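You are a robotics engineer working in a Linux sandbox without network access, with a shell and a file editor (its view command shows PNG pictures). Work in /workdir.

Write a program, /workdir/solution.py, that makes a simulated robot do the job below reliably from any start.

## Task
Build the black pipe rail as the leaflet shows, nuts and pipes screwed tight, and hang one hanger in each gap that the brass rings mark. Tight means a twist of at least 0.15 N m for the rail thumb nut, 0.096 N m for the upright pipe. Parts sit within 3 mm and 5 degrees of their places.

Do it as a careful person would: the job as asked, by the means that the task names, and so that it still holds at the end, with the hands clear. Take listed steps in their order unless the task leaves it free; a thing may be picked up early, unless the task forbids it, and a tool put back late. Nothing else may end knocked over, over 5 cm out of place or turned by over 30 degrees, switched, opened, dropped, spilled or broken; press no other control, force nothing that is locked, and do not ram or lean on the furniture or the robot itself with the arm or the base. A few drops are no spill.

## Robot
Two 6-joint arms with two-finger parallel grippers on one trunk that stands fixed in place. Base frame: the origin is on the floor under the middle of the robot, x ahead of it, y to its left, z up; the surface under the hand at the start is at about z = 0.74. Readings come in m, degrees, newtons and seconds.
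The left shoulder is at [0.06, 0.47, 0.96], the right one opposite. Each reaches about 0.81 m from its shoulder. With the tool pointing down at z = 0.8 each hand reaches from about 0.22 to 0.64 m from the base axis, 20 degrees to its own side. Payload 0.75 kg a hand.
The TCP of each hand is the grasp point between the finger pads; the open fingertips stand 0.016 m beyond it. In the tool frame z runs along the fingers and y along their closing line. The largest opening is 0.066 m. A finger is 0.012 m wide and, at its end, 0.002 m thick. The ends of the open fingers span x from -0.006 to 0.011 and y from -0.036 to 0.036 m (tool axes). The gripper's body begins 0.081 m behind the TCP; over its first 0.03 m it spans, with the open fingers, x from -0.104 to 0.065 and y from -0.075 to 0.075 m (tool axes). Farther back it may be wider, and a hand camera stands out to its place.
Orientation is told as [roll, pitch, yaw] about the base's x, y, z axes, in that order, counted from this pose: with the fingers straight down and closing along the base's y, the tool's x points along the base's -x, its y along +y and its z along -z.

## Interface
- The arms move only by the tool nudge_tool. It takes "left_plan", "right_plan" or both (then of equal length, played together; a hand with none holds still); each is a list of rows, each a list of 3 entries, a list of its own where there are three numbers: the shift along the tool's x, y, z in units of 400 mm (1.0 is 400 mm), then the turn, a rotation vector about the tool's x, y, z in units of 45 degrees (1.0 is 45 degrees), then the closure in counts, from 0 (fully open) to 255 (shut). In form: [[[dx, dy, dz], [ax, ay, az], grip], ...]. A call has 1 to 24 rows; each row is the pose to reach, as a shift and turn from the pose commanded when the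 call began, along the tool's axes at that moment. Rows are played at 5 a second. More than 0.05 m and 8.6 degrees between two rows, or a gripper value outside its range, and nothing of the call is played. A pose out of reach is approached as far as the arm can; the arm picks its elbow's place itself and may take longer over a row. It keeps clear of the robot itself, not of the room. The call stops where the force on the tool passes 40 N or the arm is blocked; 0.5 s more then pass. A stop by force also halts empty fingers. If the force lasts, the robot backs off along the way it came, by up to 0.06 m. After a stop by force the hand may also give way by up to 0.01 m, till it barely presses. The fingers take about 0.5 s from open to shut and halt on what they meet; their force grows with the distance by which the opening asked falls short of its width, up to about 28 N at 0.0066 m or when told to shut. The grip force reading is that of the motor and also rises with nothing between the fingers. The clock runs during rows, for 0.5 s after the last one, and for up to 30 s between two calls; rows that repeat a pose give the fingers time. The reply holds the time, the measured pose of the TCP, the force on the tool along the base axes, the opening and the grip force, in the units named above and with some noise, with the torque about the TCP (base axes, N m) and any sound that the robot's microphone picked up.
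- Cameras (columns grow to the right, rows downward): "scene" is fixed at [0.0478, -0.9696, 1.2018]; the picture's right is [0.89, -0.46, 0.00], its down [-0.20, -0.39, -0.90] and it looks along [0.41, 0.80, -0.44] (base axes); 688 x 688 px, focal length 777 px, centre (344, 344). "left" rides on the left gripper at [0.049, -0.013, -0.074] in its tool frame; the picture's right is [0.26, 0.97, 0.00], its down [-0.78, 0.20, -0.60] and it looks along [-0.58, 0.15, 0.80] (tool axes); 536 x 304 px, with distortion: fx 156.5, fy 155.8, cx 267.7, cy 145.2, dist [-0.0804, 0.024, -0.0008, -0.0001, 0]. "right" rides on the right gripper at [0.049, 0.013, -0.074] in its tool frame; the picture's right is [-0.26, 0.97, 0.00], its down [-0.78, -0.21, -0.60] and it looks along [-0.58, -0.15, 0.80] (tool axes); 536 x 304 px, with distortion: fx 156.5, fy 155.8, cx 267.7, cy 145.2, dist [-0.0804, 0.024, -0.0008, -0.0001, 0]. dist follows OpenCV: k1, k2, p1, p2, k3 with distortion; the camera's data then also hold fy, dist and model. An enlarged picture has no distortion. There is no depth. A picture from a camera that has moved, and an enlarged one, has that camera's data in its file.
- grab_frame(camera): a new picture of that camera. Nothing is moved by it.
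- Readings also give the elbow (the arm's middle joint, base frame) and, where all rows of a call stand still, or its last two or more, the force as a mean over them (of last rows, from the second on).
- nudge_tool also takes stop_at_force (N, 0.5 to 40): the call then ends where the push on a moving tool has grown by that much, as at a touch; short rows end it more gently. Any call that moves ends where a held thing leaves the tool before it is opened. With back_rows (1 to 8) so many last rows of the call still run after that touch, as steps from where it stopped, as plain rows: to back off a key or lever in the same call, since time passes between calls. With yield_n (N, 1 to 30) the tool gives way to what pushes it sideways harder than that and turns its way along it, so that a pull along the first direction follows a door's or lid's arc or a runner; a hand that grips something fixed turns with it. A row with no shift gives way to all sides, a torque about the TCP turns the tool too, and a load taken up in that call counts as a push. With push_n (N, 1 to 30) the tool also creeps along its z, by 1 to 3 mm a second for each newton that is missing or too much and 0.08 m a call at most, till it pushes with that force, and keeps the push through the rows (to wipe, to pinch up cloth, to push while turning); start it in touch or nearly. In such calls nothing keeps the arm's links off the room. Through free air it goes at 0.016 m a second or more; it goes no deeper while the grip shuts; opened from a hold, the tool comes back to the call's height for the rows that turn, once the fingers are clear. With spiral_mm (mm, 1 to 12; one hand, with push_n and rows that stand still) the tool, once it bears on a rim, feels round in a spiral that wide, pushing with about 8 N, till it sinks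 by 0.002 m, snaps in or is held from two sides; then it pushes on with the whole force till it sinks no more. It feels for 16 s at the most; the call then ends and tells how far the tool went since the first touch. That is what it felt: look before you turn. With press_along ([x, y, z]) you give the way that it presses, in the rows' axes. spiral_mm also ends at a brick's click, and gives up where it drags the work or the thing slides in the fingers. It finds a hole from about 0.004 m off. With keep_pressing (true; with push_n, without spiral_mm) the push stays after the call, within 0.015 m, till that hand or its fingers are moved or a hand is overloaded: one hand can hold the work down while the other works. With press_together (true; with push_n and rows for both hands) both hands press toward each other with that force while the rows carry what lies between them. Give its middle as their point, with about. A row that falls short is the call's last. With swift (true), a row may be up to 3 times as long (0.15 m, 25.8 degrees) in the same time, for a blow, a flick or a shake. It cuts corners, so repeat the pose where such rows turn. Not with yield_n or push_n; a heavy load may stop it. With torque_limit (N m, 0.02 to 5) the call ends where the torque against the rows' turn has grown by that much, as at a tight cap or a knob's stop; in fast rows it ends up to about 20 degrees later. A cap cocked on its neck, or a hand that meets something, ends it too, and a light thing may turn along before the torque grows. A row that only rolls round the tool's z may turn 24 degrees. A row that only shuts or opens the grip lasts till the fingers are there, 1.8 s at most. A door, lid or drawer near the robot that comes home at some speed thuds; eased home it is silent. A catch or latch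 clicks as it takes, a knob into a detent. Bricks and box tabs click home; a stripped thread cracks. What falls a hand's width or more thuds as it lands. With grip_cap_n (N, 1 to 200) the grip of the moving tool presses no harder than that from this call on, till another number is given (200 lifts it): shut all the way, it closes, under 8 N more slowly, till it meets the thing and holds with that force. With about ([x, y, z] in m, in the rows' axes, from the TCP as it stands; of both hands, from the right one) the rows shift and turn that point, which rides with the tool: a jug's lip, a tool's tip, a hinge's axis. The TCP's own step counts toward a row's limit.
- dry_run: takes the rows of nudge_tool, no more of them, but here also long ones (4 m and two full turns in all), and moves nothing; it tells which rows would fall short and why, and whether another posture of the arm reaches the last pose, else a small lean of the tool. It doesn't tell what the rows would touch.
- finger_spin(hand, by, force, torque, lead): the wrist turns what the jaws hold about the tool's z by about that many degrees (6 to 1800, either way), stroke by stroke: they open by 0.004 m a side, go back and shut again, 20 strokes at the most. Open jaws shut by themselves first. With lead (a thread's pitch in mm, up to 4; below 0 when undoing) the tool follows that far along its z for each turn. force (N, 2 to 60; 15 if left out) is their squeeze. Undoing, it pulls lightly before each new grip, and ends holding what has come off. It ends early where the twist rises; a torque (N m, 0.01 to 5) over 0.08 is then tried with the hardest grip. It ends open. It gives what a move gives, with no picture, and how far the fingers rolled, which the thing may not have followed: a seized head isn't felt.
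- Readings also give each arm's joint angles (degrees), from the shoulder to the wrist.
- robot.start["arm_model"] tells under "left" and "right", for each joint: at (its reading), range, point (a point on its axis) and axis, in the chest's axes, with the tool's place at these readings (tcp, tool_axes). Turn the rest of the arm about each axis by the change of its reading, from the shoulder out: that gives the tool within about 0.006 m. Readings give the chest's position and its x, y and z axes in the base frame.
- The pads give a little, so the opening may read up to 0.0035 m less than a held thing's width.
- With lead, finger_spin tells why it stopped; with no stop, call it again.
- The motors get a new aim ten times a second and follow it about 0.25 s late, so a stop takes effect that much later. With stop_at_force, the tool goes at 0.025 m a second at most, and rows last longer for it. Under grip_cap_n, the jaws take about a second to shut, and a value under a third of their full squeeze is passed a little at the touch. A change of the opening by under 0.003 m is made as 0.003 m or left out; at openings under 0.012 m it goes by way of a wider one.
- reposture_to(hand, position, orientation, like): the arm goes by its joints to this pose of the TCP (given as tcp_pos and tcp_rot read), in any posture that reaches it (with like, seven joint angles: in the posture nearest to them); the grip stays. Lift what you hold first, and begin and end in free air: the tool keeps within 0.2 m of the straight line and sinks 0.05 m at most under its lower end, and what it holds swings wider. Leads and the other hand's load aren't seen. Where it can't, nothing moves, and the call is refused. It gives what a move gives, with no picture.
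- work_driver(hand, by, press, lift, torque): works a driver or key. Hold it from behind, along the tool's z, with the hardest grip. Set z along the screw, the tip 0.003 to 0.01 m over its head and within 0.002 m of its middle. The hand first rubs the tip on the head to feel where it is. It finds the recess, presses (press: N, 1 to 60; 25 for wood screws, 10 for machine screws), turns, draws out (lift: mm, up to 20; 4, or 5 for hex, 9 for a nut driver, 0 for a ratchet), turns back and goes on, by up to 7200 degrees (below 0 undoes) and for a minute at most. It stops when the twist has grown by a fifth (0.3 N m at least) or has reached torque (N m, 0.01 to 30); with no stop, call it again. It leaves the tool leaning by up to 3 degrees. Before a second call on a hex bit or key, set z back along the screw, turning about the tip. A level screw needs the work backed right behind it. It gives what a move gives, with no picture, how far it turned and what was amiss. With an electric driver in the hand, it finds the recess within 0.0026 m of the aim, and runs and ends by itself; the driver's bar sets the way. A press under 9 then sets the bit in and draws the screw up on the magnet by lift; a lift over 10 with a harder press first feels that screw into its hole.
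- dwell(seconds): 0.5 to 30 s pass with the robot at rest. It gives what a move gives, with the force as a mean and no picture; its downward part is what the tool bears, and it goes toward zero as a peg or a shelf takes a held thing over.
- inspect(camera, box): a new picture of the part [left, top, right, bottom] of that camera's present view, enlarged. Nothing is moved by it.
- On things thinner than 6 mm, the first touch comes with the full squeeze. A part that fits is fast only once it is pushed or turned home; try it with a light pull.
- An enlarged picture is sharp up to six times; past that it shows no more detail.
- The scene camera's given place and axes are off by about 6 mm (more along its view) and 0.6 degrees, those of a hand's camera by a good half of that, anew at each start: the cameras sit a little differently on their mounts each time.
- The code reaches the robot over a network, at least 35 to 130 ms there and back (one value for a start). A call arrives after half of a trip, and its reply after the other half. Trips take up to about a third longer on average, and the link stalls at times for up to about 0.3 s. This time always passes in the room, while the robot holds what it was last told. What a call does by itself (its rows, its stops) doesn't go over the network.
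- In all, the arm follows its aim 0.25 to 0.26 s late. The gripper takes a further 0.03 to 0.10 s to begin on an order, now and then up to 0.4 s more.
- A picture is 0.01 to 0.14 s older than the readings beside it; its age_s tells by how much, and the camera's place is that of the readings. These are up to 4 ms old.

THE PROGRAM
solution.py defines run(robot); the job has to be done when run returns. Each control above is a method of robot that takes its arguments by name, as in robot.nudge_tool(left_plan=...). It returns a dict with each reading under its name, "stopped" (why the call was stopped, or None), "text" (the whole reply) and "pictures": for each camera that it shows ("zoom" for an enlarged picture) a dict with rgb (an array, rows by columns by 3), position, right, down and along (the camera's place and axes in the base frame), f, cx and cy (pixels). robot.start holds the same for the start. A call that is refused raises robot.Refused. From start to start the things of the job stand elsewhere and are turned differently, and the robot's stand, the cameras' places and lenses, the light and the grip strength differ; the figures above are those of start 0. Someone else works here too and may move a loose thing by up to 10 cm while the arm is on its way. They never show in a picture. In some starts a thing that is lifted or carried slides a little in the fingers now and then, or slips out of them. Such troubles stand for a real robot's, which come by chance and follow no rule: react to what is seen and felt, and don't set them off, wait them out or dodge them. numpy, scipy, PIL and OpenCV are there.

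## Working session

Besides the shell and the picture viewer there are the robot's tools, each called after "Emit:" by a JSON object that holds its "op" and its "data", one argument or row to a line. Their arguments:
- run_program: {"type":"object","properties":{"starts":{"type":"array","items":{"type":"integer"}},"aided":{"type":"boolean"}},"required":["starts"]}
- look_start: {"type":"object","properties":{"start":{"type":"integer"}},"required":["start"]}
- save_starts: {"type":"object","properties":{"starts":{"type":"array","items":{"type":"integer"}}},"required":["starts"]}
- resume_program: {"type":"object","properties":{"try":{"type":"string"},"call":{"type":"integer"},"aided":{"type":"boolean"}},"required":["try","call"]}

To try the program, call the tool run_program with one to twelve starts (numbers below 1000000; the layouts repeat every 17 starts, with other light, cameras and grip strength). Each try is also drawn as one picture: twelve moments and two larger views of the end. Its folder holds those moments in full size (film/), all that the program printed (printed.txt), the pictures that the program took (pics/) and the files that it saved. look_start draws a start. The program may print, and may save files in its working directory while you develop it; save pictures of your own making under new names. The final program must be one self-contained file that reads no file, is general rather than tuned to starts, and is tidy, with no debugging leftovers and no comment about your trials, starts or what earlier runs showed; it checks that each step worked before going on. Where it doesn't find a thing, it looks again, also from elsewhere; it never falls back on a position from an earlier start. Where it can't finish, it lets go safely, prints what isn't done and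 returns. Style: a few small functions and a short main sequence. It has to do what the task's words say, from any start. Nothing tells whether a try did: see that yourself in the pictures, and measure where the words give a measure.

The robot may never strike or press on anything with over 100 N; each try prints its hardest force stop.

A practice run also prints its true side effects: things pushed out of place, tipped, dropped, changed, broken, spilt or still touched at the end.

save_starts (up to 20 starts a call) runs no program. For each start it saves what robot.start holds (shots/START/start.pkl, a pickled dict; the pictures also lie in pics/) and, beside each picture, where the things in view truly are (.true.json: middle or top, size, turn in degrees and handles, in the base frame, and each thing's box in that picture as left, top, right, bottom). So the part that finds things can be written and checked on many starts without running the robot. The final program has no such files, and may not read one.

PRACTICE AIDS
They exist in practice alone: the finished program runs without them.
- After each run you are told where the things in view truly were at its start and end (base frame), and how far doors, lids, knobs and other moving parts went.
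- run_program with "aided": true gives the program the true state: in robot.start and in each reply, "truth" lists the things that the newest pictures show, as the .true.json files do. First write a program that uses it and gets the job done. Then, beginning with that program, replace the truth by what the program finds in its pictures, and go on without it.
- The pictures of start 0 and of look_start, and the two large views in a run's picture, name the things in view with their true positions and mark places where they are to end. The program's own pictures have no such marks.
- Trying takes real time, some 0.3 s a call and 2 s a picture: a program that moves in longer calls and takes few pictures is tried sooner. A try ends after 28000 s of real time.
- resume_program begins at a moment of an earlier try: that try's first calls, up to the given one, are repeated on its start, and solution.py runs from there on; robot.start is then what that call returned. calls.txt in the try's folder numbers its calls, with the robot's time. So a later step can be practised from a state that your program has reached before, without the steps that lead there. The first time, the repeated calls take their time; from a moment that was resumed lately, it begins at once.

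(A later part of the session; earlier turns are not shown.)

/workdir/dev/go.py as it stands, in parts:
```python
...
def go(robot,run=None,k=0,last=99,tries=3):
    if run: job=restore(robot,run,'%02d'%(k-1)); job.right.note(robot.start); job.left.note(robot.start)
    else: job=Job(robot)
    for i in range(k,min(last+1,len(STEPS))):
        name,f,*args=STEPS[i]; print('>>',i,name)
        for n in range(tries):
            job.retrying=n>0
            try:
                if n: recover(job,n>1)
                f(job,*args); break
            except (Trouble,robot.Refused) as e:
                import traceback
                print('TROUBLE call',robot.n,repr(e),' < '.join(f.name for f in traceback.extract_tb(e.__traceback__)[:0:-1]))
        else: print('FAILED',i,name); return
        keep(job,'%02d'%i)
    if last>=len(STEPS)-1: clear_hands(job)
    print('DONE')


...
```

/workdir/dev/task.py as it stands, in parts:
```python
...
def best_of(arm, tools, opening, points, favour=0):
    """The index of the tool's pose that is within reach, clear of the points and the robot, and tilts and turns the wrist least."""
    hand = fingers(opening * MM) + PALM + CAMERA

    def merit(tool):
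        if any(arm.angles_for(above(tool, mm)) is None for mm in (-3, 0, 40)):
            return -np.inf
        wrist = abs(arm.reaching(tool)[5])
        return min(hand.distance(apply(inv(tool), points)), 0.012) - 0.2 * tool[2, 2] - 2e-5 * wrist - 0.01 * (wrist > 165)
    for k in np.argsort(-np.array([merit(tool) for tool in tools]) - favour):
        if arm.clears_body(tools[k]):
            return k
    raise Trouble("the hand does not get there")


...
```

Emit:
{"op": "run_program", "data": {
  "starts": [175,181,174,215,216,217,218,219,220,221,222,223]
}}

```text
start 175: the program ran to its end; ended at 2153 s after 1728 calls; force stops 0; side effects: none; picture: runs/061_start175/film.png
truly, at the start (base frame, m): oak base middle [0.413, -0.065, 0.761], turned -13.0 degrees; pipe flange middle [0.381, -0.354, 0.752], turned -93.0 degrees; brass collar middle [0.458, -0.352, 0.754], turned -175.0 degrees; pipe flange middle [0.376, -0.446, 0.752], turned -93.0 degrees; brass collar middle [0.464, -0.45, 0.754], turned -93.0 degrees; oak brace middle [0.421, -0.52, 0.763], turned -3.0 degrees; top rail middle [0.42, 0.36, 0.763], turned 16.0 degrees; small hanger middle [0.299, 0.188, 0.796], turned 3.0 degrees; small hanger middle [0.333, 0.19, 0.796], turned 3.0 degrees; small hanger middle [0.367, 0.192, 0.796], turned 3.0 degrees; small hanger middle [0.401, 0.193, 0.796], turned 3.0 degrees; small hanger middle [0.435, 0.195, 0.796], turned 3.0 degrees; small hanger middle [0.469, 0.197, 0.796], turned 3.0 degrees; rail thumb nut middle [0.286, -0.323, 0.754], turned -65.0 degrees; rail thumb nut middle [0.303, -0.374, 0.754], turned -93.0 degrees; upright pipe middle [0.544, -0.362, 0.819], turned -93.0 degrees
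truly, at the end (base frame, m): oak base middle [0.415, -0.126, 0.761], turned 13.0 degrees; pipe flange middle [0.537, -0.096, 0.77], turned -166.0 degrees; brass collar middle [0.538, -0.096, 0.789], turned -179.0 degrees; pipe flange middle [0.294, -0.156, 0.77], turned -167.0 degrees; brass collar middle [0.294, -0.156, 0.789], turned -35.0 degrees; oak brace middle [0.416, -0.125, 0.804], turned 14.0 degrees; top rail middle [0.415, -0.127, 0.924], turned 14.0 degrees; small hanger middle [0.492, -0.109, 0.894], turned 14.0 degrees; small hanger middle [0.461, -0.116, 0.894], turned 14.0 degrees; small hanger middle [0.43, -0.124, 0.894], turned 14.0 degrees; small hanger middle [0.399, -0.132, 0.894], turned 14.0 degrees; small hanger middle [0.369, -0.139, 0.894], turned 14.0 degrees; small hanger middle [0.337, -0.147, 0.894], turned 14.0 degrees; rail thumb nut middle [0.53, -0.07, 0.777], turned -34.0 degrees; rail thumb nut middle [0.543, -0.124, 0.777], turned -68.0 degrees; upright pipe middle [0.537, -0.096, 0.842], turned -62.0 degrees
DONE

start 181: the program ran to its end; ended at 2712 s after 2148 calls; force stops 0; side effects: none; picture: runs/061_start181/film.png
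truly, at the start (base frame, m): oak base middle [0.391, -0.106, 0.761], turned -84.0 degrees; pipe flange middle [0.327, -0.355, 0.752], turned -92.0 degrees; brass collar middle [0.267, -0.281, 0.75], turned 89.0 degrees; pipe flange middle [0.323, -0.447, 0.752], turned -92.0 degrees; brass collar middle [0.42, -0.423, 0.754], turned -82.0 degrees; oak brace middle [0.368, -0.521, 0.763], turned -2.0 degrees; top rail middle [0.365, 0.314, 0.765], turned 3.0 degrees; small hanger middle [0.246, 0.19, 0.796], turned 3.0 degrees; small hanger middle [0.279, 0.192, 0.796], turned 3.0 degrees; small hanger middle [0.313, 0.194, 0.796], turned 3.0 degrees; small hanger middle [0.347, 0.195, 0.796], turned 3.0 degrees; small hanger middle [0.381, 0.197, 0.796], turned 3.0 degrees; small hanger middle [0.415, 0.199, 0.796], turned 3.0 degrees; rail thumb nut middle [0.251, -0.333, 0.754], turned -92.0 degrees; rail thumb nut middle [0.249, -0.376, 0.754], turned -92.0 degrees; upright pipe middle [0.49, -0.362, 0.819], turned -92.0 degrees
truly, at the end (base frame, m): oak base middle [0.384, -0.175, 0.761], turned 0.0 degrees; pipe flange middle [0.509, -0.174, 0.77], turned -180.0 degrees; brass collar middle [0.267, -0.281, 0.75], turned 89.0 degrees; pipe flange middle [0.259, -0.176, 0.77], turned -180.0 degrees; brass collar middle [0.42, -0.423, 0.754], turned -82.0 degrees; oak brace middle [0.368, -0.521, 0.763], turned -2.0 degrees; top rail middle [0.365, 0.314, 0.765], turned 3.0 degrees; small hanger middle [0.246, 0.19, 0.796], turned 3.0 degrees; small hanger middle [0.279, 0.192, 0.796], turned 3.0 degrees; small hanger middle [0.313, 0.194, 0.796], turned 3.0 degrees; small hanger middle [0.347, 0.195, 0.796], turned 3.0 degrees; small hanger middle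 [0.381, 0.197, 0.796], turned 3.0 degrees; small hanger middle [0.415, 0.199, 0.796], turned 3.0 degrees; rail thumb nut middle [0.51, -0.202, 0.777], turned -61.0 degrees; rail thumb nut middle [0.259, -0.147, 0.777], turned -176.0 degrees; upright pipe middle [0.509, -0.174, 0.842], turned -76.0 degrees
FAILED 9 a pipe

start 174: the program ran to its end; ended at 2492 s after 1941 calls; force stops 0; side effects: none; picture: runs/061_start174/film.png
truly, at the start (base frame, m): oak base middle [0.476, -0.099, 0.761], turned -98.0 degrees; pipe flange middle [0.372, -0.35, 0.752], turned -90.0 degrees; brass collar middle [0.489, -0.36, 0.754], turned 63.0 degrees; pipe flange middle [0.372, -0.442, 0.752], turned -90.0 degrees; brass collar middle [0.437, -0.38, 0.754], turned -10.0 degrees; oak brace middle [0.42, -0.514, 0.763], turned 0.0 degrees; top rail middle [0.43, 0.327, 0.765], turned -2.0 degrees; small hanger middle [0.301, 0.214, 0.796], turned -2.0 degrees; small hanger middle [0.335, 0.213, 0.796], turned -2.0 degrees; small hanger middle [0.369, 0.212, 0.796], turned -2.0 degrees; small hanger middle [0.403, 0.21, 0.796], turned -2.0 degrees; small hanger middle [0.437, 0.209, 0.796], turned -2.0 degrees; small hanger middle [0.471, 0.208, 0.796], turned -2.0 degrees; rail thumb nut middle [0.295, -0.331, 0.754], turned -90.0 degrees; rail thumb nut middle [0.295, -0.374, 0.754], turned -90.0 degrees; upright pipe middle [0.535, -0.35, 0.819], turned -90.0 degrees
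truly, at the end (base frame, m): oak base middle [0.425, -0.125, 0.761], turned -163.0 degrees; pipe flange middle [0.545, -0.086, 0.77], turned -163.0 degrees; brass collar middle [0.544, -0.086, 0.789], turned 63.0 degrees; pipe flange middle [0.305, -0.162, 0.77], turned -163.0 degrees; brass collar middle [0.305, -0.162, 0.789], turned 83.0 degrees; oak brace middle [0.425, -0.123, 0.804], turned 17.0 degrees; top rail middle [0.425, -0.125, 0.924], turned 18.0 degrees; small hanger middle [0.502, -0.101, 0.894], turned 18.0 degrees; small hanger middle [0.471, -0.111, 0.894], turned 18.0 degrees; small hanger middle [0.441, -0.12, 0.894], turned 18.0 degrees; small hanger middle [0.411, -0.13, 0.894], turned 17.0 degrees; small hanger middle [0.38, -0.14, 0.894], turned 17.0 degrees; small hanger middle [0.349, -0.15, 0.894], turned 17.0 degrees; rail thumb nut middle [0.553, -0.114, 0.777], turned -48.0 degrees; rail thumb nut middle [0.297, -0.135, 0.777], turned -20.0 degrees; upright pipe middle [0.545, -0.086, 0.842], turned -52.0 degrees
DONE

start 215: the program ran to its end; ended at 2651 s after 1977 calls; force stops 0; side effects: none; picture: runs/061_start215/film.png
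truly, at the start (base frame, m): oak base middle [0.391, -0.106, 0.761], turned -84.0 degrees; pipe flange middle [0.327, -0.355, 0.752], turned -92.0 degrees; brass collar middle [0.267, -0.281, 0.75], turned 89.0 degrees; pipe flange middle [0.323, -0.447, 0.752], turned -92.0 degrees; brass collar middle [0.42, -0.423, 0.754], turned -82.0 degrees; oak brace middle [0.368, -0.521, 0.763], turned -2.0 degrees; top rail middle [0.365, 0.314, 0.765], turned 3.0 degrees; small hanger middle [0.246, 0.19, 0.796], turned 3.0 degrees; small hanger middle [0.279, 0.192, 0.796], turned 3.0 degrees; small hanger middle [0.313, 0.194, 0.796], turned 3.0 degrees; small hanger middle [0.347, 0.195, 0.796], turned 3.0 degrees; small hanger middle [0.381, 0.197, 0.796], turned 3.0 degrees; small hanger middle [0.415, 0.199, 0.796], turned 3.0 degrees; rail thumb nut middle [0.251, -0.333, 0.754], turned -92.0 degrees; rail thumb nut middle [0.249, -0.376, 0.754], turned -92.0 degrees; upright pipe middle [0.49, -0.362, 0.819], turned -92.0 degrees
truly, at the end (base frame, m): oak base middle [0.393, -0.088, 0.761], turned 18.0 degrees; pipe flange middle [0.512, -0.051, 0.77], turned -162.0 degrees; brass collar middle [0.512, -0.05, 0.789], turned -169.0 degrees; pipe flange middle [0.274, -0.126, 0.77], turned -163.0 degrees; brass collar middle [0.275, -0.126, 0.789], turned -10.0 degrees; oak brace middle [0.394, -0.087, 0.804], turned 18.0 degrees; top rail middle [0.394, -0.088, 0.924], turned 18.0 degrees; small hanger middle [0.246, 0.19, 0.796], turned 3.0 degrees; small hanger middle [0.279, 0.192, 0.796], turned 3.0 degrees; small hanger middle [0.313, 0.194, 0.796], turned 3.0 degrees; small hanger middle [0.347, 0.195, 0.796], turned 3.0 degrees; small hanger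 middle [0.381, 0.197, 0.796], turned 3.0 degrees; small hanger middle [0.415, 0.199, 0.796], turned 3.0 degrees; rail thumb nut middle [0.521, -0.076, 0.777], turned -36.0 degrees; rail thumb nut middle [0.266, -0.1, 0.777], turned -156.0 degrees; upright pipe middle [0.512, -0.051, 0.842], turned -59.0 degrees
FAILED 16 a hanger

start 216: the program ran to its end; ended at 3131 s after 2473 calls; force stops 0; side effects: none; picture: runs/061_start216/film.png
truly, at the start (base frame, m): oak base middle [0.419, -0.165, 0.761], turned -175.0 degrees; pipe flange middle [0.372, -0.4, 0.752], turned -90.0 degrees; brass collar middle [0.495, -0.496, 0.754], turned 138.0 degrees; pipe flange middle [0.372, -0.492, 0.752], turned -90.0 degrees; brass collar middle [0.468, -0.449, 0.754], turned -67.0 degrees; oak brace middle [0.42, -0.564, 0.763], turned 0.0 degrees; top rail middle [0.42, 0.263, 0.765], turned 0.0 degrees; small hanger middle [0.295, 0.145, 0.796], turned 0.0 degrees; small hanger middle [0.329, 0.145, 0.796], turned 0.0 degrees; small hanger middle [0.363, 0.145, 0.796], turned 0.0 degrees; small hanger middle [0.397, 0.145, 0.796], turned 0.0 degrees; small hanger middle [0.431, 0.145, 0.796], turned 0.0 degrees; small hanger middle [0.465, 0.145, 0.796], turned 0.0 degrees; rail thumb nut middle [0.295, -0.381, 0.754], turned -90.0 degrees; rail thumb nut middle [0.276, -0.293, 0.75], turned 172.0 degrees; upright pipe middle [0.535, -0.4, 0.819], turned -90.0 degrees
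truly, at the end (base frame, m): oak base middle [0.417, -0.122, 0.761], turned -167.0 degrees; pipe flange middle [0.539, -0.093, 0.77], turned -167.0 degrees; brass collar middle [0.296, -0.15, 0.789], turned -131.0 degrees; pipe flange middle [0.296, -0.15, 0.77], turned 13.0 degrees; brass collar middle [0.539, -0.093, 0.789], turned -37.0 degrees; oak brace middle [0.418, -0.121, 0.804], turned 13.0 degrees; top rail middle [0.39, -0.119, 0.812], turned -133.0 degrees; small hanger middle [0.294, 0.118, 0.796], turned 0.0 degrees; small hanger middle [0.328, 0.118, 0.796], turned 0.0 degrees; small hanger middle [0.362, 0.119, 0.796], turned 0.0 degrees; small hanger middle [0.396, 0.118, 0.796], turned -1.0 degrees; small hanger middle [0.43, 0.118, 0.796], turned 0.0 degrees; small hanger middle [0.464, 0.117, 0.796], turned -1.0 degrees; rail thumb nut middle [0.532, -0.066, 0.777], turned -9.0 degrees; rail thumb nut middle [0.289, -0.123, 0.777], turned -149.0 degrees; upright pipe middle [0.539, -0.093, 0.842], turned -46.0 degrees
FAILED 15 the top rail

start 217: the program ran to its end; ended at 2968 s after 2274 calls; force stops 0; side effects: none; picture: runs/061_start217/film.png
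truly, at the start (base frame, m): oak base middle [0.406, -0.104, 0.761], turned -83.0 degrees; pipe flange middle [0.339, -0.354, 0.752], turned -90.0 degrees; brass collar middle [0.448, -0.352, 0.754], turned 39.0 degrees; pipe flange middle [0.338, -0.446, 0.752], turned -90.0 degrees; brass collar middle [0.413, -0.424, 0.754], turned 111.0 degrees; oak brace middle [0.386, -0.518, 0.763], turned 0.0 degrees; top rail middle [0.38, 0.319, 0.765], turned -2.0 degrees; small hanger middle [0.251, 0.206, 0.796], turned -2.0 degrees; small hanger middle [0.284, 0.204, 0.796], turned -2.0 degrees; small hanger middle [0.318, 0.203, 0.796], turned -2.0 degrees; small hanger middle [0.352, 0.202, 0.796], turned -2.0 degrees; small hanger middle [0.386, 0.201, 0.796], turned -2.0 degrees; small hanger middle [0.42, 0.2, 0.796], turned -2.0 degrees; rail thumb nut middle [0.262, -0.334, 0.754], turned -90.0 degrees; rail thumb nut middle [0.256, -0.288, 0.75], turned -163.0 degrees; upright pipe middle [0.502, -0.355, 0.819], turned -90.0 degrees
truly, at the end (base frame, m): oak base middle [0.412, -0.1, 0.761], turned 9.0 degrees; pipe flange middle [0.535, -0.079, 0.77], turned -170.0 degrees; brass collar middle [0.535, -0.079, 0.789], turned 49.0 degrees; pipe flange middle [0.288, -0.121, 0.77], turned -171.0 degrees; brass collar middle [0.287, -0.12, 0.789], turned -162.0 degrees; oak brace middle [0.411, -0.099, 0.804], turned 10.0 degrees; top rail middle [0.412, -0.101, 0.924], turned 9.0 degrees; small hanger middle [0.332, -0.115, 0.894], turned 9.0 degrees; small hanger middle [0.491, -0.088, 0.894], turned 9.0 degrees; small hanger middle [0.459, -0.094, 0.894], turned 9.0 degrees; small hanger middle [0.429, -0.099, 0.894], turned 9.0 degrees; small hanger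 middle [0.397, -0.104, 0.894], turned 9.0 degrees; small hanger middle [0.365, -0.109, 0.894], turned 9.0 degrees; rail thumb nut middle [0.54, -0.107, 0.777], turned -116.0 degrees; rail thumb nut middle [0.53, -0.052, 0.777], turned -159.0 degrees; upright pipe middle [0.535, -0.079, 0.842], turned -64.0 degrees
DONE

start 218: the program ran to its end; ended at 2498 s after 2013 calls; force stops 0; side effects: none; picture: runs/061_start218/film.png
truly, at the start (base frame, m): oak base middle [0.478, -0.091, 0.761], turned -84.0 degrees; pipe flange middle [0.381, -0.345, 0.752], turned -88.0 degrees; brass collar middle [0.489, -0.351, 0.754], turned -5.0 degrees; pipe flange middle [0.384, -0.437, 0.752], turned -88.0 degrees; brass collar middle [0.457, -0.42, 0.754], turned 114.0 degrees; oak brace middle [0.435, -0.507, 0.763], turned 2.0 degrees; top rail middle [0.435, 0.319, 0.765], turned 0.0 degrees; small hanger middle [0.311, 0.2, 0.796], turned 0.0 degrees; small hanger middle [0.345, 0.2, 0.796], turned 0.0 degrees; small hanger middle [0.379, 0.2, 0.796], turned 0.0 degrees; small hanger middle [0.413, 0.201, 0.796], turned 0.0 degrees; small hanger middle [0.447, 0.201, 0.796], turned 0.0 degrees; small hanger middle [0.481, 0.201, 0.796], turned 0.0 degrees; rail thumb nut middle [0.304, -0.328, 0.754], turned -88.0 degrees; rail thumb nut middle [0.271, -0.218, 0.75], turned -76.0 degrees; upright pipe middle [0.544, -0.339, 0.819], turned -88.0 degrees
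truly, at the end (base frame, m): oak base middle [0.413, -0.124, 0.761], turned 12.0 degrees; pipe flange middle [0.534, -0.097, 0.77], turned -168.0 degrees; brass collar middle [0.535, -0.097, 0.789], turned -7.0 degrees; pipe flange middle [0.29, -0.151, 0.77], turned -168.0 degrees; brass collar middle [0.29, -0.152, 0.789], turned -174.0 degrees; oak brace middle [0.413, -0.123, 0.804], turned 13.0 degrees; top rail middle [0.412, -0.125, 0.924], turned 13.0 degrees; small hanger middle [0.49, -0.108, 0.894], turned 13.0 degrees; small hanger middle [0.458, -0.115, 0.894], turned 13.0 degrees; small hanger middle [0.428, -0.122, 0.894], turned 13.0 degrees; small hanger middle [0.395, -0.129, 0.894], turned 13.0 degrees; small hanger middle [0.363, -0.136, 0.894], turned 12.0 degrees; small hanger middle [0.331, -0.143, 0.894], turned 12.0 degrees; rail thumb nut middle [0.541, -0.124, 0.777], turned -55.0 degrees; rail thumb nut middle [0.529, -0.07, 0.777], turned -28.0 degrees; upright pipe middle [0.534, -0.097, 0.842], turned -61.0 degrees
DONE

start 219: the program ran to its end; ended at 2927 s after 2419 calls; force stops 0; side effects: none; picture: runs/061_start219/film.png
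truly, at the start (base frame, m): oak base middle [0.43, -0.1, 0.761], turned -90.0 degrees; pipe flange middle [0.369, -0.352, 0.752], turned -86.0 degrees; brass collar middle [0.457, -0.345, 0.754], turned -86.0 degrees; pipe flange middle [0.376, -0.444, 0.752], turned -86.0 degrees; brass collar middle [0.494, -0.43, 0.754], turned 99.0 degrees; oak brace middle [0.429, -0.512, 0.763], turned 4.0 degrees; top rail middle [0.463, 0.37, 0.763], turned 25.0 degrees; small hanger middle [0.309, 0.188, 0.796], turned 1.0 degrees; small hanger middle [0.343, 0.188, 0.796], turned 1.0 degrees; small hanger middle [0.377, 0.189, 0.796], turned 1.0 degrees; small hanger middle [0.411, 0.189, 0.796], turned 1.0 degrees; small hanger middle [0.445, 0.19, 0.796], turned 1.0 degrees; small hanger middle [0.479, 0.191, 0.796], turned 1.0 degrees; rail thumb nut middle [0.272, -0.422, 0.754], turned -87.0 degrees; rail thumb nut middle [0.294, -0.382, 0.754], turned -86.0 degrees; upright pipe middle [0.531, -0.34, 0.819], turned -86.0 degrees
truly, at the end (base frame, m): oak base middle [0.423, -0.11, 0.761], turned 13.0 degrees; pipe flange middle [0.544, -0.081, 0.77], turned -167.0 degrees; brass collar middle [0.544, -0.08, 0.789], turned -61.0 degrees; pipe flange middle [0.301, -0.14, 0.77], turned -167.0 degrees; brass collar middle [0.301, -0.139, 0.789], turned 168.0 degrees; oak brace middle [0.423, -0.109, 0.804], turned 14.0 degrees; top rail middle [0.422, -0.111, 0.924], turned 14.0 degrees; small hanger middle [0.499, -0.094, 0.894], turned 14.0 degrees; small hanger middle [0.47, -0.101, 0.894], turned 14.0 degrees; small hanger middle [0.438, -0.108, 0.894], turned 14.0 degrees; small hanger middle [0.407, -0.116, 0.894], turned 14.0 degrees; small hanger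 middle [0.377, -0.123, 0.894], turned 14.0 degrees; small hanger middle [0.345, -0.13, 0.894], turned 13.0 degrees; rail thumb nut middle [0.295, -0.112, 0.777], turned -70.0 degrees; rail thumb nut middle [0.551, -0.108, 0.777], turned -37.0 degrees; upright pipe middle [0.544, -0.081, 0.842], turned -60.0 degrees
DONE

start 220: the program ran to its end; ended at 2246 s after 1816 calls; force stops 0; side effects: none; picture: runs/061_start220/film.png
truly, at the start (base frame, m): oak base middle [0.388, -0.199, 0.761], turned 7.0 degrees; pipe flange middle [0.318, -0.445, 0.752], turned -94.0 degrees; brass collar middle [0.274, -0.326, 0.75], turned 136.0 degrees; pipe flange middle [0.312, -0.537, 0.752], turned -94.0 degrees; brass collar middle [0.392, -0.446, 0.754], turned -83.0 degrees; oak brace middle [0.355, -0.612, 0.763], turned -4.0 degrees; top rail middle [0.38, 0.206, 0.765], turned -2.0 degrees; small hanger middle [0.251, 0.092, 0.796], turned -2.0 degrees; small hanger middle [0.285, 0.091, 0.796], turned -2.0 degrees; small hanger middle [0.319, 0.09, 0.796], turned -2.0 degrees; small hanger middle [0.353, 0.089, 0.796], turned -2.0 degrees; small hanger middle [0.387, 0.088, 0.796], turned -2.0 degrees; small hanger middle [0.421, 0.087, 0.796], turned -2.0 degrees; rail thumb nut middle [0.243, -0.421, 0.754], turned -94.0 degrees; rail thumb nut middle [0.226, -0.324, 0.75], turned 83.0 degrees; upright pipe middle [0.481, -0.457, 0.819], turned -94.0 degrees
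truly, at the end (base frame, m): oak base middle [0.396, -0.147, 0.761], turned 18.0 degrees; pipe flange middle [0.515, -0.11, 0.77], turned -162.0 degrees; brass collar middle [0.515, -0.109, 0.789], turned -145.0 degrees; pipe flange middle [0.277, -0.185, 0.77], turned 18.0 degrees; brass collar middle [0.277, -0.185, 0.789], turned 25.0 degrees; oak brace middle [0.397, -0.146, 0.804], turned 17.0 degrees; top rail middle [0.397, -0.148, 0.924], turned 17.0 degrees; small hanger middle [0.473, -0.125, 0.894], turned 17.0 degrees; small hanger middle [0.441, -0.135, 0.894], turned 17.0 degrees; small hanger middle [0.412, -0.144, 0.894], turned 17.0 degrees; small hanger middle [0.38, -0.154, 0.894], turned 17.0 degrees; small hanger middle [0.353, -0.163, 0.894], turned 18.0 degrees; small hanger middle [0.321, -0.173, 0.894], turned 18.0 degrees; rail thumb nut middle [0.524, -0.136, 0.777], turned 1.0 degrees; rail thumb nut middle [0.507, -0.083, 0.777], turned 1.0 degrees; upright pipe middle [0.515, -0.11, 0.842], turned -47.0 degrees
DONE

start 221: the program ran to its end; ended at 2805 s after 2125 calls; force stops 0; side effects: none; picture: runs/061_start221/film.png
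truly, at the start (base frame, m): oak base middle [0.408, -0.157, 0.761], turned -91.0 degrees; pipe flange middle [0.372, -0.4, 0.752], turned -90.0 degrees; brass collar middle [0.436, -0.395, 0.754], turned 93.0 degrees; pipe flange middle [0.372, -0.492, 0.752], turned -90.0 degrees; brass collar middle [0.47, -0.459, 0.754], turned -47.0 degrees; oak brace middle [0.42, -0.564, 0.763], turned 0.0 degrees; top rail middle [0.38, 0.282, 0.763], turned 164.0 degrees; small hanger middle [0.298, 0.15, 0.796], turned -4.0 degrees; small hanger middle [0.332, 0.148, 0.796], turned -4.0 degrees; small hanger middle [0.366, 0.146, 0.796], turned -4.0 degrees; small hanger middle [0.4, 0.143, 0.796], turned -4.0 degrees; small hanger middle [0.434, 0.141, 0.796], turned -4.0 degrees; small hanger middle [0.468, 0.138, 0.796], turned -4.0 degrees; rail thumb nut middle [0.295, -0.381, 0.754], turned -90.0 degrees; rail thumb nut middle [0.275, -0.273, 0.75], turned 144.0 degrees; upright pipe middle [0.535, -0.4, 0.819], turned -90.0 degrees
truly, at the end (base frame, m): oak base middle [0.451, -0.089, 0.761], turned 16.0 degrees; pipe flange middle [0.571, -0.054, 0.77], turned -164.0 degrees; brass collar middle [0.572, -0.054, 0.789], turned 93.0 degrees; pipe flange middle [0.331, -0.124, 0.77], turned 16.0 degrees; brass collar middle [0.331, -0.125, 0.789], turned 58.0 degrees; oak brace middle [0.452, -0.088, 0.804], turned 16.0 degrees; top rail middle [0.45, -0.089, 0.924], turned -164.0 degrees; small hanger middle [0.527, -0.067, 0.894], turned 16.0 degrees; small hanger middle [0.495, -0.076, 0.894], turned 16.0 degrees; small hanger middle [0.465, -0.085, 0.894], turned 16.0 degrees; small hanger middle [0.436, -0.094, 0.894], turned 16.0 degrees; small hanger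 middle [0.405, -0.103, 0.894], turned 14.0 degrees; small hanger middle [0.375, -0.111, 0.894], turned 16.0 degrees; rail thumb nut middle [0.323, -0.097, 0.777], turned -22.0 degrees; rail thumb nut middle [0.563, -0.027, 0.777], turned -162.0 degrees; upright pipe middle [0.571, -0.054, 0.842], turned -57.0 degrees
DONE

start 222: the program ran to its end; ended at 2701 s after 2179 calls; force stops 0; side effects: none; picture: runs/061_start222/film.png
truly, at the start (base frame, m): oak base middle [0.478, -0.13, 0.761], turned 8.0 degrees; pipe flange middle [0.422, -0.4, 0.752], turned -90.0 degrees; brass collar middle [0.556, -0.27, 0.75], turned -99.0 degrees; pipe flange middle [0.422, -0.492, 0.752], turned -90.0 degrees; brass collar middle [0.506, -0.505, 0.754], turned 147.0 degrees; oak brace middle [0.47, -0.564, 0.763], turned 0.0 degrees; top rail middle [0.472, 0.26, 0.765], turned 2.0 degrees; small hanger middle [0.351, 0.139, 0.796], turned 2.0 degrees; small hanger middle [0.385, 0.14, 0.796], turned 2.0 degrees; small hanger middle [0.419, 0.141, 0.796], turned 2.0 degrees; small hanger middle [0.453, 0.142, 0.796], turned 2.0 degrees; small hanger middle [0.487, 0.143, 0.796], turned 2.0 degrees; small hanger middle [0.521, 0.144, 0.796], turned 2.0 degrees; rail thumb nut middle [0.345, -0.381, 0.754], turned -90.0 degrees; rail thumb nut middle [0.325, -0.461, 0.754], turned 134.0 degrees; upright pipe middle [0.585, -0.4, 0.819], turned -90.0 degrees
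truly, at the end (base frame, m): oak base middle [0.451, -0.124, 0.761], turned 25.0 degrees; pipe flange middle [0.565, -0.072, 0.77], turned -155.0 degrees; pipe flange middle [0.337, -0.177, 0.77], turned 25.0 degrees; brass collar middle [0.338, -0.177, 0.789], turned 173.0 degrees; oak brace middle [0.451, -0.123, 0.804], turned 25.0 degrees; top rail middle [0.451, -0.125, 0.924], turned 25.0 degrees; small hanger middle [0.526, -0.091, 0.894], turned 25.0 degrees; small hanger middle [0.494, -0.106, 0.894], turned 25.0 degrees; small hanger middle [0.466, -0.119, 0.894], turned 25.0 degrees; small hanger middle [0.436, -0.133, 0.894], turned 25.0 degrees; small hanger middle [0.409, -0.146, 0.894], turned 25.0 degrees; small hanger middle [0.38, -0.159, 0.894], turned 25.0 degrees; rail thumb nut middle [0.576, -0.097, 0.777], turned -26.0 degrees; rail thumb nut middle [0.326, -0.151, 0.777], turned -148.0 degrees; upright pipe middle [0.565, -0.072, 0.842], turned -26.0 degrees; rail thumb nut middle [0.553, -0.047, 0.777], turned -98.0 degrees
DONE

start 223: the program ran to its end; ended at 3510 s after 2923 calls; force stops 0; side effects: none; picture: runs/061_start223/film.png
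truly, at the start (base frame, m): oak base middle [0.492, -0.15, 0.761], turned 105.0 degrees; pipe flange middle [0.422, -0.4, 0.752], turned -90.0 degrees; brass collar middle [0.535, -0.405, 0.754], turned 138.0 degrees; pipe flange middle [0.422, -0.492, 0.752], turned -90.0 degrees; brass collar middle [0.504, -0.456, 0.754], turned 72.0 degrees; oak brace middle [0.47, -0.564, 0.763], turned 0.0 degrees; top rail middle [0.463, 0.267, 0.765], turned 2.0 degrees; small hanger middle [0.342, 0.145, 0.796], turned 2.0 degrees; small hanger middle [0.376, 0.146, 0.796], turned 2.0 degrees; small hanger middle [0.41, 0.147, 0.796], turned 2.0 degrees; small hanger middle [0.444, 0.148, 0.796], turned 2.0 degrees; small hanger middle [0.478, 0.15, 0.796], turned 2.0 degrees; small hanger middle [0.512, 0.151, 0.796], turned 2.0 degrees; rail thumb nut middle [0.329, -0.34, 0.752], turned 81.0 degrees; rail thumb nut middle [0.345, -0.424, 0.754], turned -90.0 degrees; upright pipe middle [0.585, -0.4, 0.819], turned -90.0 degrees
truly, at the end (base frame, m): oak base middle [0.461, -0.124, 0.761], turned -156.0 degrees; pipe flange middle [0.574, -0.072, 0.77], turned -156.0 degrees; brass collar middle [0.574, -0.071, 0.789], turned 149.0 degrees; pipe flange middle [0.347, -0.174, 0.77], turned 24.0 degrees; brass collar middle [0.347, -0.174, 0.789], turned -173.0 degrees; oak brace middle [0.461, -0.122, 0.804], turned 24.0 degrees; top rail middle [0.461, -0.124, 0.924], turned 24.0 degrees; small hanger middle [0.536, -0.092, 0.894], turned 24.0 degrees; small hanger middle [0.505, -0.105, 0.894], turned 24.0 degrees; small hanger middle [0.478, -0.117, 0.894], turned 24.0 degrees; small hanger middle [0.45, -0.13, 0.894], turned 24.0 degrees; small hanger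 middle [0.42, -0.144, 0.894], turned 24.0 degrees; small hanger middle [0.389, -0.158, 0.894], turned 24.0 degrees; rail thumb nut middle [0.358, -0.201, 0.777], turned -116.0 degrees; rail thumb nut middle [0.586, -0.098, 0.777], turned 4.0 degrees; upright pipe middle [0.574, -0.072, 0.842], turned -50.0 degrees
DONE
```

```bash
cd /workdir; for d in runs/061*; do echo "== ${d: -3}"; grep -h "TROUBLE\|FAILED\|EXC\|swing\|  grip " $d/out.txt | sed "s/Trouble(//; s/TROUBLE call/T/; s/  */ /g" | cut -c1-170; done
```

```text
== 174
== 175
== 181
T 1330 'stopped in row 14 (right hand): the held thing left the tool') play < follow < move < travel < carry < enter < put < fit_part
T 1601 'the right hand does not reach [0.52 0.03 0.8 ]') reaching < clears_body < best_of < reach_for < take < fetch < put < fit_part
T 2068 'the right hand does not reach [0.52 0.03 0.8 ]') reaching < clears_body < best_of < reach_for < take < fetch < put < fit_part
T 2148 'the right hand does not reach [0.52 0.03 0.8 ]') reaching < clears_body < best_of < reach_for < take < fetch < put < fit_part
FAILED 9 a pipe
== 215
T 374 'the flange is no longer where it was') reach_for < take < fetch < put < fit_part
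T 1917 'the left hand does not reach [0.24 0.2 0.8 ]') reaching < clears_body < hanger_grip < fetch_hanger < hang
T 1937 'the left hand does not reach [0.23 0.2 0.8 ]') reaching < clears_body < hanger_grip < fetch_hanger < hang
T 1957 'the left hand does not reach [0.23 0.2 0.8 ]') reaching < clears_body < hanger_grip < fetch_hanger < hang
T 1977 'the left hand does not reach [0.23 0.2 0.8 ]') reaching < clears_body < hanger_grip < fetch_hanger < hang
FAILED 16 a hanger
== 216
T 243 'stopped in row 17 (right hand): the held thing left the tool') play < follow < move < travel < carry < enter < put < fit_part
T 650 'stopped in row 8 (right hand): the held thing left the tool') play < follow < move < travel < carry < enter < put < fit_part
T 1232 'the right hand does not reach [ 0.39 -0.22 0.79]') reaching < step < lower < reach_for < take < fetch < put < fit_part
T 1238 'the right hand does not reach [ 0.37 -0.23 1.05]') reaching < path_to < move < travel < withdraw < recover
T 1316 'the right hand does not reach [ 0.39 -0.21 0.97]') reaching < path_to < move < travel < reach_for < take < fetch < put < fit_part
T 2302 'stopped in row 5 (left hand): the held thing left the tool') play < follow < move < seize < take_left < fetch_rail < put_rail < fit_rail
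T 2383 'the rail is not on the pipes') straighten_rail < fit_rail
T 2429 'the rail is not to be seen') find_rail < fetch_rail < put_rail < fit_rail
T 2473 'the rail is not to be seen') find_rail < fetch_rail < put_rail < fit_rail
FAILED 15 the top rail
== 217
T 1399 'the collar is not in the hand') seize < take < fetch < put < fit_part
T 2182 'the hanger is no longer where it was') fetch_hanger < hang
== 218
 swing 0.45 [ -5.9 0.6 105.2 -0.4 2.9 0.5]
 swing 0.45 [ -7. 0.4 105.1 -0.3 0. 0.4]
== 219
T 896 'the nut is no longer where it was') reach_for < take < fetch < put < fit_part
== 220
 swing 0.45 [ 1.1 -0.8 111.2 0. 2.2 0.4]
 swing 0.45 [ 1.1 -0.7 111.8 0.3 -0.4 0.4]
== 221
== 222
== 223
T 805 'the part has left the hand') in_hand < put < fit_part
T 991 'the nut is not where it was left') regrip < screw < fit_part
```

```bash
cd /workdir; cat solution.py; ls runs | tail -20; cat dev/arm.py
```

```text
import sys; sys.path.insert(0,'/workdir/dev')
from go import *
@wrap
def run(robot): go(robot,tries=4)
058_start209
058_start211
058_start212
058_start213
058_start214
059_start174
059_start175
060_start173
061_start174
061_start175
061_start181
061_start215
061_start216
061_start217
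061_start218
061_start219
061_start220
061_start221
061_start222
061_start223
from parts import *

# ---------------------------------------------------------------- an arm

OPEN = 66
JOINTS = [0, 1, 3, 4, 5, 6]
PLAY = np.array([0.27, 0.72, 0.5, 0.14, 0.17, 0.36])   # degrees that a joint's aim leads it by, for its friction
SAG = np.array([0, 0.115, 0.1, 0, 0, 0])               # degrees a joint gives for each N m of the arm's weight
ERROR_SPREAD = np.r_[[3, 1, 1, 4, 3, 4], [4 * MM] * 3, [0.35 * DEG] * 3]
Load = namedtuple("Load", "name held width home")


class Trouble(Exception):
    """A step did not work."""


def camera_pose(shot):
    T = pose(*shot["position"])
    T[:3, :3] = Rotation.from_matrix(np.array([shot["right"], shot["down"], shot["along"]]).T).as_matrix()
    return T


class Arm:
    """An arm with its camera. Poses are true ones: the joints' and the camera mount's errors are taken out."""

    def __init__(self, robot, side):
        self.robot, self.side = robot, side
        model, chest = robot.start["arm_model"][side], np.array(robot.start["chest position"])
        self.axes = unit(np.array(model["axis"])[JOINTS])
        self.pivots = np.array(model["point"])[JOINTS] + chest
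        self.limits = np.array(model["range"])[JOINTS]
        self.rest = np.array(model["at"])[JOINTS]
        self.rest_tool = pose(*(model["tcp"] + chest))
        self.rest_tool[:3, :3] = Rotation.from_matrix(np.array(model["tool_axes"]).T).as_matrix()
        self.lens = robot.start["pictures"][side]
        self.mount = inv(self.rest_tool) @ camera_pose(self.lens)
        self.mount[:3, 3] = 0.0486, np.copysign(0.0129, self.mount[1, 3]), -0.074
        self.lens_offset = self.lens["position"] - (self.rest_tool @ self.mount)[:3, 3]
        self.errors = np.zeros(12)
        self.angles, self.slack, self.closure, self.still, self.load = self.rest.copy(), np.zeros(6), 0, True, None
        self.note(robot.start)

    # kinematics

    def chain(self, angles):
        """The tool's pose, and the joints' axes and pivots."""
        T, axes, pivots = np.eye(4), [], []
        for axis, pivot, turn in zip(self.axes, self.pivots, (angles - self.rest) * DEG):
            axes.append(T[:3, :3] @ axis)
            pivots.append(apply(T, pivot))
            joint = from_vector(np.r_[0, 0, 0, axis * turn])
            joint[:3, 3] = pivot - joint[:3, :3] @ pivot
            T = T @ joint
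        return T @ self.rest_tool, np.array(axes), np.array(pivots)

    def solve(self, goal, angles):
        """The joint angles near the given ones that bring the tool to the goal, or None."""
        for _ in range(40):
            T, axes, pivots = self.chain(angles)
            miss = np.r_[goal[:3, 3] - T[:3, 3], to_vector(goal @ inv(T))[3:]]
            if abs(miss).max() < 1e-6:
                return angles
            step = np.linalg.lstsq(np.c_[np.cross(axes, T[:3, 3] - pivots), axes].T, miss, rcond=None)[0] / DEG
            angles = (angles + step * min(1, 25 / abs(step).max()) + 180) % 360 - 180
            angles[2] = max(angles[2], 5)
        return None

    def angles_for(self, goal, near=None):
        """The readings at which the tool truly is at the goal, or None."""
        if near is None:
            near = np.array([self.heading(apply(goal, (0, 0, -0.2))) * self.axes[0, 2], 30, 80, 0, 60, 0])
            near[5] = yaw_of(inv(self.chain(near)[0]) @ goal) * np.sign(self.axes[5] @ self.rest_tool[:3, 2])
        angles = self.solve(goal, near + self.errors[:6])
        if angles is not None and angles[4] < 0:
            angles = self.solve(goal, angles * (1, 1, 1, 1, -1, 1) + (0, 0, 0, 180, 0, 180) + 0.01)
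        if angles is not None and (abs(angles - self.errors[:6] - self.limits.mean(1)) < np.ptp(self.limits, axis=1) / 2 - 2).all():
            return angles - self.errors[:6]
        return None

    def reaching(self, goal, near=None):
        angles = self.angles_for(goal, near)
        if angles is None:
            raise Trouble(f"the {self.side} hand does not reach {goal[:3, 3].round(3)}")
        return angles

    def sag(self, angles):
        T, axes, pivots = self.chain(angles)
        weights = [((pivots[1] + pivots[2]) / 2, 7.8), ((pivots[2] + pivots[4]) / 2, 8.8), (apply(T, [0, 0, -0.12]), 7.8)]
        moments = [sum(np.cross(p - pivots[j], [0, 0, -w]) @ axes[j] for p, w in weights[j - 1:]) for j in (1, 2)]
        return SAG * np.r_[0, moments, 0, 0, 0]

    @property
    def tool(self):
        return self.chain(self.angles + self.errors[:6])[0]

    def camera(self, angles, errors):
        return self.chain(angles + errors[:6])[0] @ from_vector(errors[6:]) @ self.mount

    # readings

    def note(self, reply):
        self.reply, self.gap = reply, reply[self.side + "_finger_gap"]
        self.force, self.twist = np.array(reply[self.side + "_force"]), reply[self.side + "_moment"][2]
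        read = pose(*reply[self.side + "_tcp_pos"], *reply[self.side + "_tcp_rot"]) @ DOWN
        self.note_pose(read, np.array(reply[self.side + "_joint angles"])[JOINTS])

    def note_pose(self, read, rough):
        fine = self.solve(read, rough)
        angles = rough if fine is None or abs(fine - rough).max() > 1 else fine
        self.slack = self.slack - (angles - self.angles)
        self.angles = angles

    def settle(self):
        if not self.still:
            self.note(self.robot.dwell(seconds=0.5))
            self.still = True

    def look(self, points=None, margin=10 * MM, load=Shape()):
        """A picture of these points and a margin round them, or of the whole view; load is what the hand holds."""
        self.settle()
        box = [0, 0, *self.lens["rgb"].shape[1::-1]]
        if points is not None:
            local = apply(inv(self.camera(self.angles, self.errors)), np.reshape(points, (-1, 3)))
            local[:, 2] = np.maximum(local[:, 2], 0.4 * norm(local, axis=1))
            uv = cv2.projectPoints(local, np.zeros(3), np.zeros(3), np.diag([1.0, 1, 1]), np.array(self.lens["dist"]))[0]
            uv = uv[:, 0] * self.lens["f"] + [self.lens["cx"], self.lens["cy"]]
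            half = np.maximum(np.ptp(uv, axis=0) / 2 + margin * self.lens["f"] / local[:, 2].min(), 26)
            half = np.minimum(half, np.array(box[2:]) / 2)
            middle = np.clip((uv.min(0) + uv.max(0)) / 2, half, box[2:] - half)
            box = [int(v) for v in np.r_[middle - half, middle + half]]
        shot = self.robot.inspect(camera=self.side, box=box)["pictures"]["zoom"]
        self.note_pose(pose(*-self.lens_offset) @ camera_pose(shot) @ inv(self.mount), self.angles)
        screen = (fingers(self.gap) + load).at(inv(from_vector(self.errors[6:]) @ self.mount))
        picture = Picture(shot, self.camera(self.angles, self.errors), screen)
        picture.angles = self.angles
        self.last = picture  #D
        return picture

    # motion

    def rows(self, aims):
        """The rows that give the joints these aims, less their sag."""
        poses = [self.chain(aim - self.sag(aim))[0] for aim in [self.angles + self.slack] + aims]
        steps = [to_vector(inv(poses[0]) @ T) for T in poses[1:]]
        return [[list(step[:3] / 0.4), list(step[3:] / DEG / 45), self.closure] for step in steps]

    def clears_body(self, goal):
        """Whether the robot lets the tool come down to the goal."""
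        aims = list(np.linspace(self.angles, self.reaching(above(goal, 40)), 5)[1:]) + [self.reaching(above(goal, -3))]
        short_rows = self.robot.dry_run(**{self.side + "_plan": self.rows(aims)})["text"].split("(")[0]
        return str(len(aims)) not in short_rows

    def play(self, aims, may_stop=False, **options):
        """Takes the joints through these aims, to the first one in as many rows as it needs. Tells whether it was stopped."""
        shift, turn, _ = self.rows(aims[:1])[0]
        n = int(max(norm(shift) / 0.1, norm(turn) / 0.16)) + 1
        aims = list(np.linspace(self.angles + self.slack, aims[0], n + 1)[1:-1]) + aims
        reply = self.robot.nudge_tool(**{self.side + "_plan": self.rows(aims)}, **options)
        self.slack, self.still = aims[-1] - self.angles, False
        self.note(reply)
        if "commanded pose is now the measured one" in reply["text"] or "push_n" in options:
            self.slack = self.sag(self.angles)
        excess = self.slack - np.clip(self.slack, -PLAY, PLAY)
        self.slack -= excess if "out of reach" in reply["text"] else 0.15 * np.clip(excess, -1, 1)
        if reply["stopped"] and not may_stop:
            raise Trouble(reply["stopped"].split(";")[0])
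        return bool(reply["stopped"])

    def follow(self, path, **options):
        """Moves through the joint angles of the path; each joint's aim leads it by its play."""
        for first in range(0, len(path), 20):
            aims, here, slack = [], self.angles, np.clip(self.slack, -PLAY, PLAY)
            for angles in path[first:first + 20]:
                slack = np.clip(slack + 2 * PLAY * (angles - here) / 0.15, -PLAY, PLAY)
                aims.append(angles + slack)
                here = angles
            if self.play(aims, **options):
                return

    def path_to(self, goal, step=30 * MM):
        """Joint angles along the straight line to the goal."""
        start, end, path = self.tool[:3, 3], self.reaching(goal), []
        turns = [self.chain(self.angles + (end - self.angles) * k / 8)[0] for k in range(9)]
        turn = 8 * max(norm(to_vector(inv(a) @ b)[3:]) for a, b in zip(turns, turns[1:])) / DEG
        n = int(max(norm(goal[:3, 3] - start) / step, turn / min(6.5, step / MM / 2))) + 1
        for share in np.arange(1, n + 1) / n:
            rough = self.angles + (end - self.angles) * share
            T = self.chain(rough + self.errors[:6])[0]
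            T[:3, 3] = start + (goal[:3, 3] - start) * share
            angles = self.angles_for(T, rough)
            path.append(rough if angles is None else angles)
        return path

    def move(self, goal, step=30 * MM):
        self.follow(self.path_to(goal, step))

    def drawn_in(self, T):
        """The pose, moved toward the shoulder as far as is needed to reach it."""
        wrist = apply(T, [0, 0, -0.2]) - self.pivots[1]
        over = max(norm(wrist[:2]) - np.sqrt(0.595 ** 2 - wrist[2] ** 2), 0)
        return pose(*-over * unit(wrist[:2])) @ T

    def travel(self, goal, height):
        """Goes up to that height, where the wrist may have to stand upright, then across and down to the goal."""
        for T in (self.tool, goal):
            if T[2, 3] < height - 5 * MM:
                T = self.drawn_in(pose(z=height - T[2, 3]) @ T)
                self.move(T if self.angles_for(T) is not None else self.drawn_in(level(T @ DOWN) @ DOWN))
        self.move(goal)

    def heading(self, point):
        return np.arctan2(*(point[:2] - self.pivots[0, :2])[::-1]) / DEG

    def miss(self, goal):
        """How far the tool is off the goal: across and up in mm, and turned in degrees."""
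        shift = (goal[:3, 3] - self.tool[:3, 3]) / MM
        return np.array([norm(shift[:2]), abs(shift[2]), norm(to_vector(inv(self.tool) @ goal)[3:]) / DEG])

    def arrive(self, goal, within=(0.7, 1.0, 0.8)):
        """Comes to the goal from above, briskly and with every joint moving, again and again until it is that near."""
        end = self.reaching(goal)
        away = self.reaching(above(goal, 18), end) - end
        away += np.copysign(0.9, away)
        self.move(self.chain(end + away + self.errors[:6])[0])
        aim = end - np.copysign(PLAY, away)
        for k in range(12):
            self.play([aim + away] * 3 + [aim + away / 2, aim])
            if (self.miss(goal) < within).all():
                return
            if k > 2 and self.miss(goal)[:2].max() > 10:
                raise Trouble(f"the {self.side} hand is held up")
            aim = self.angles + self.slack + (end - self.angles) * max(1 / (k + 1), 0.4)

    def step(self, goal, leading=1):
        """Shifts the aim by what the tool is off a near goal. Joints that are not leading drop their lead and creep no further."""
        self.play([self.reaching(goal, self.angles) + self.slack * leading])

    def trace(self, goals):
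        """Steps through the poses, each time making up for the last miss. Tells whether it kept to them."""
        for goal in goals:
            for _ in range(4):
                self.step(goal)
                if self.miss(goal)[:2].max() < 1.8:
                    break
            print(' %.1f,%.1f'%tuple(self.miss(goal)[:2]),end='')  #D
            if self.miss(goal)[:2].max() > 5:
                return False
        return True

    def roll(self, turn, pace=21, **options):
        """Turns the last joint alone. Tells whether something stopped it."""
        n = int(abs(turn) / pace) + 1
        aims = [self.angles + self.slack + np.r_[0, 0, 0, 0, 0, turn * (k + 1) / n] for k in range(n)]
        return self.play(aims, may_stop=True, **options)

    def grip(self, mm, leading=1):
        """Opens or shuts the fingers to this gap. Gives the gap that they come to."""
        self.closure = int(np.clip(255 * (1 - mm / 64.8), 0, 255))
        self.play([self.angles + self.slack * leading] * 2, may_stop=True)
        return self.gap / MM
```

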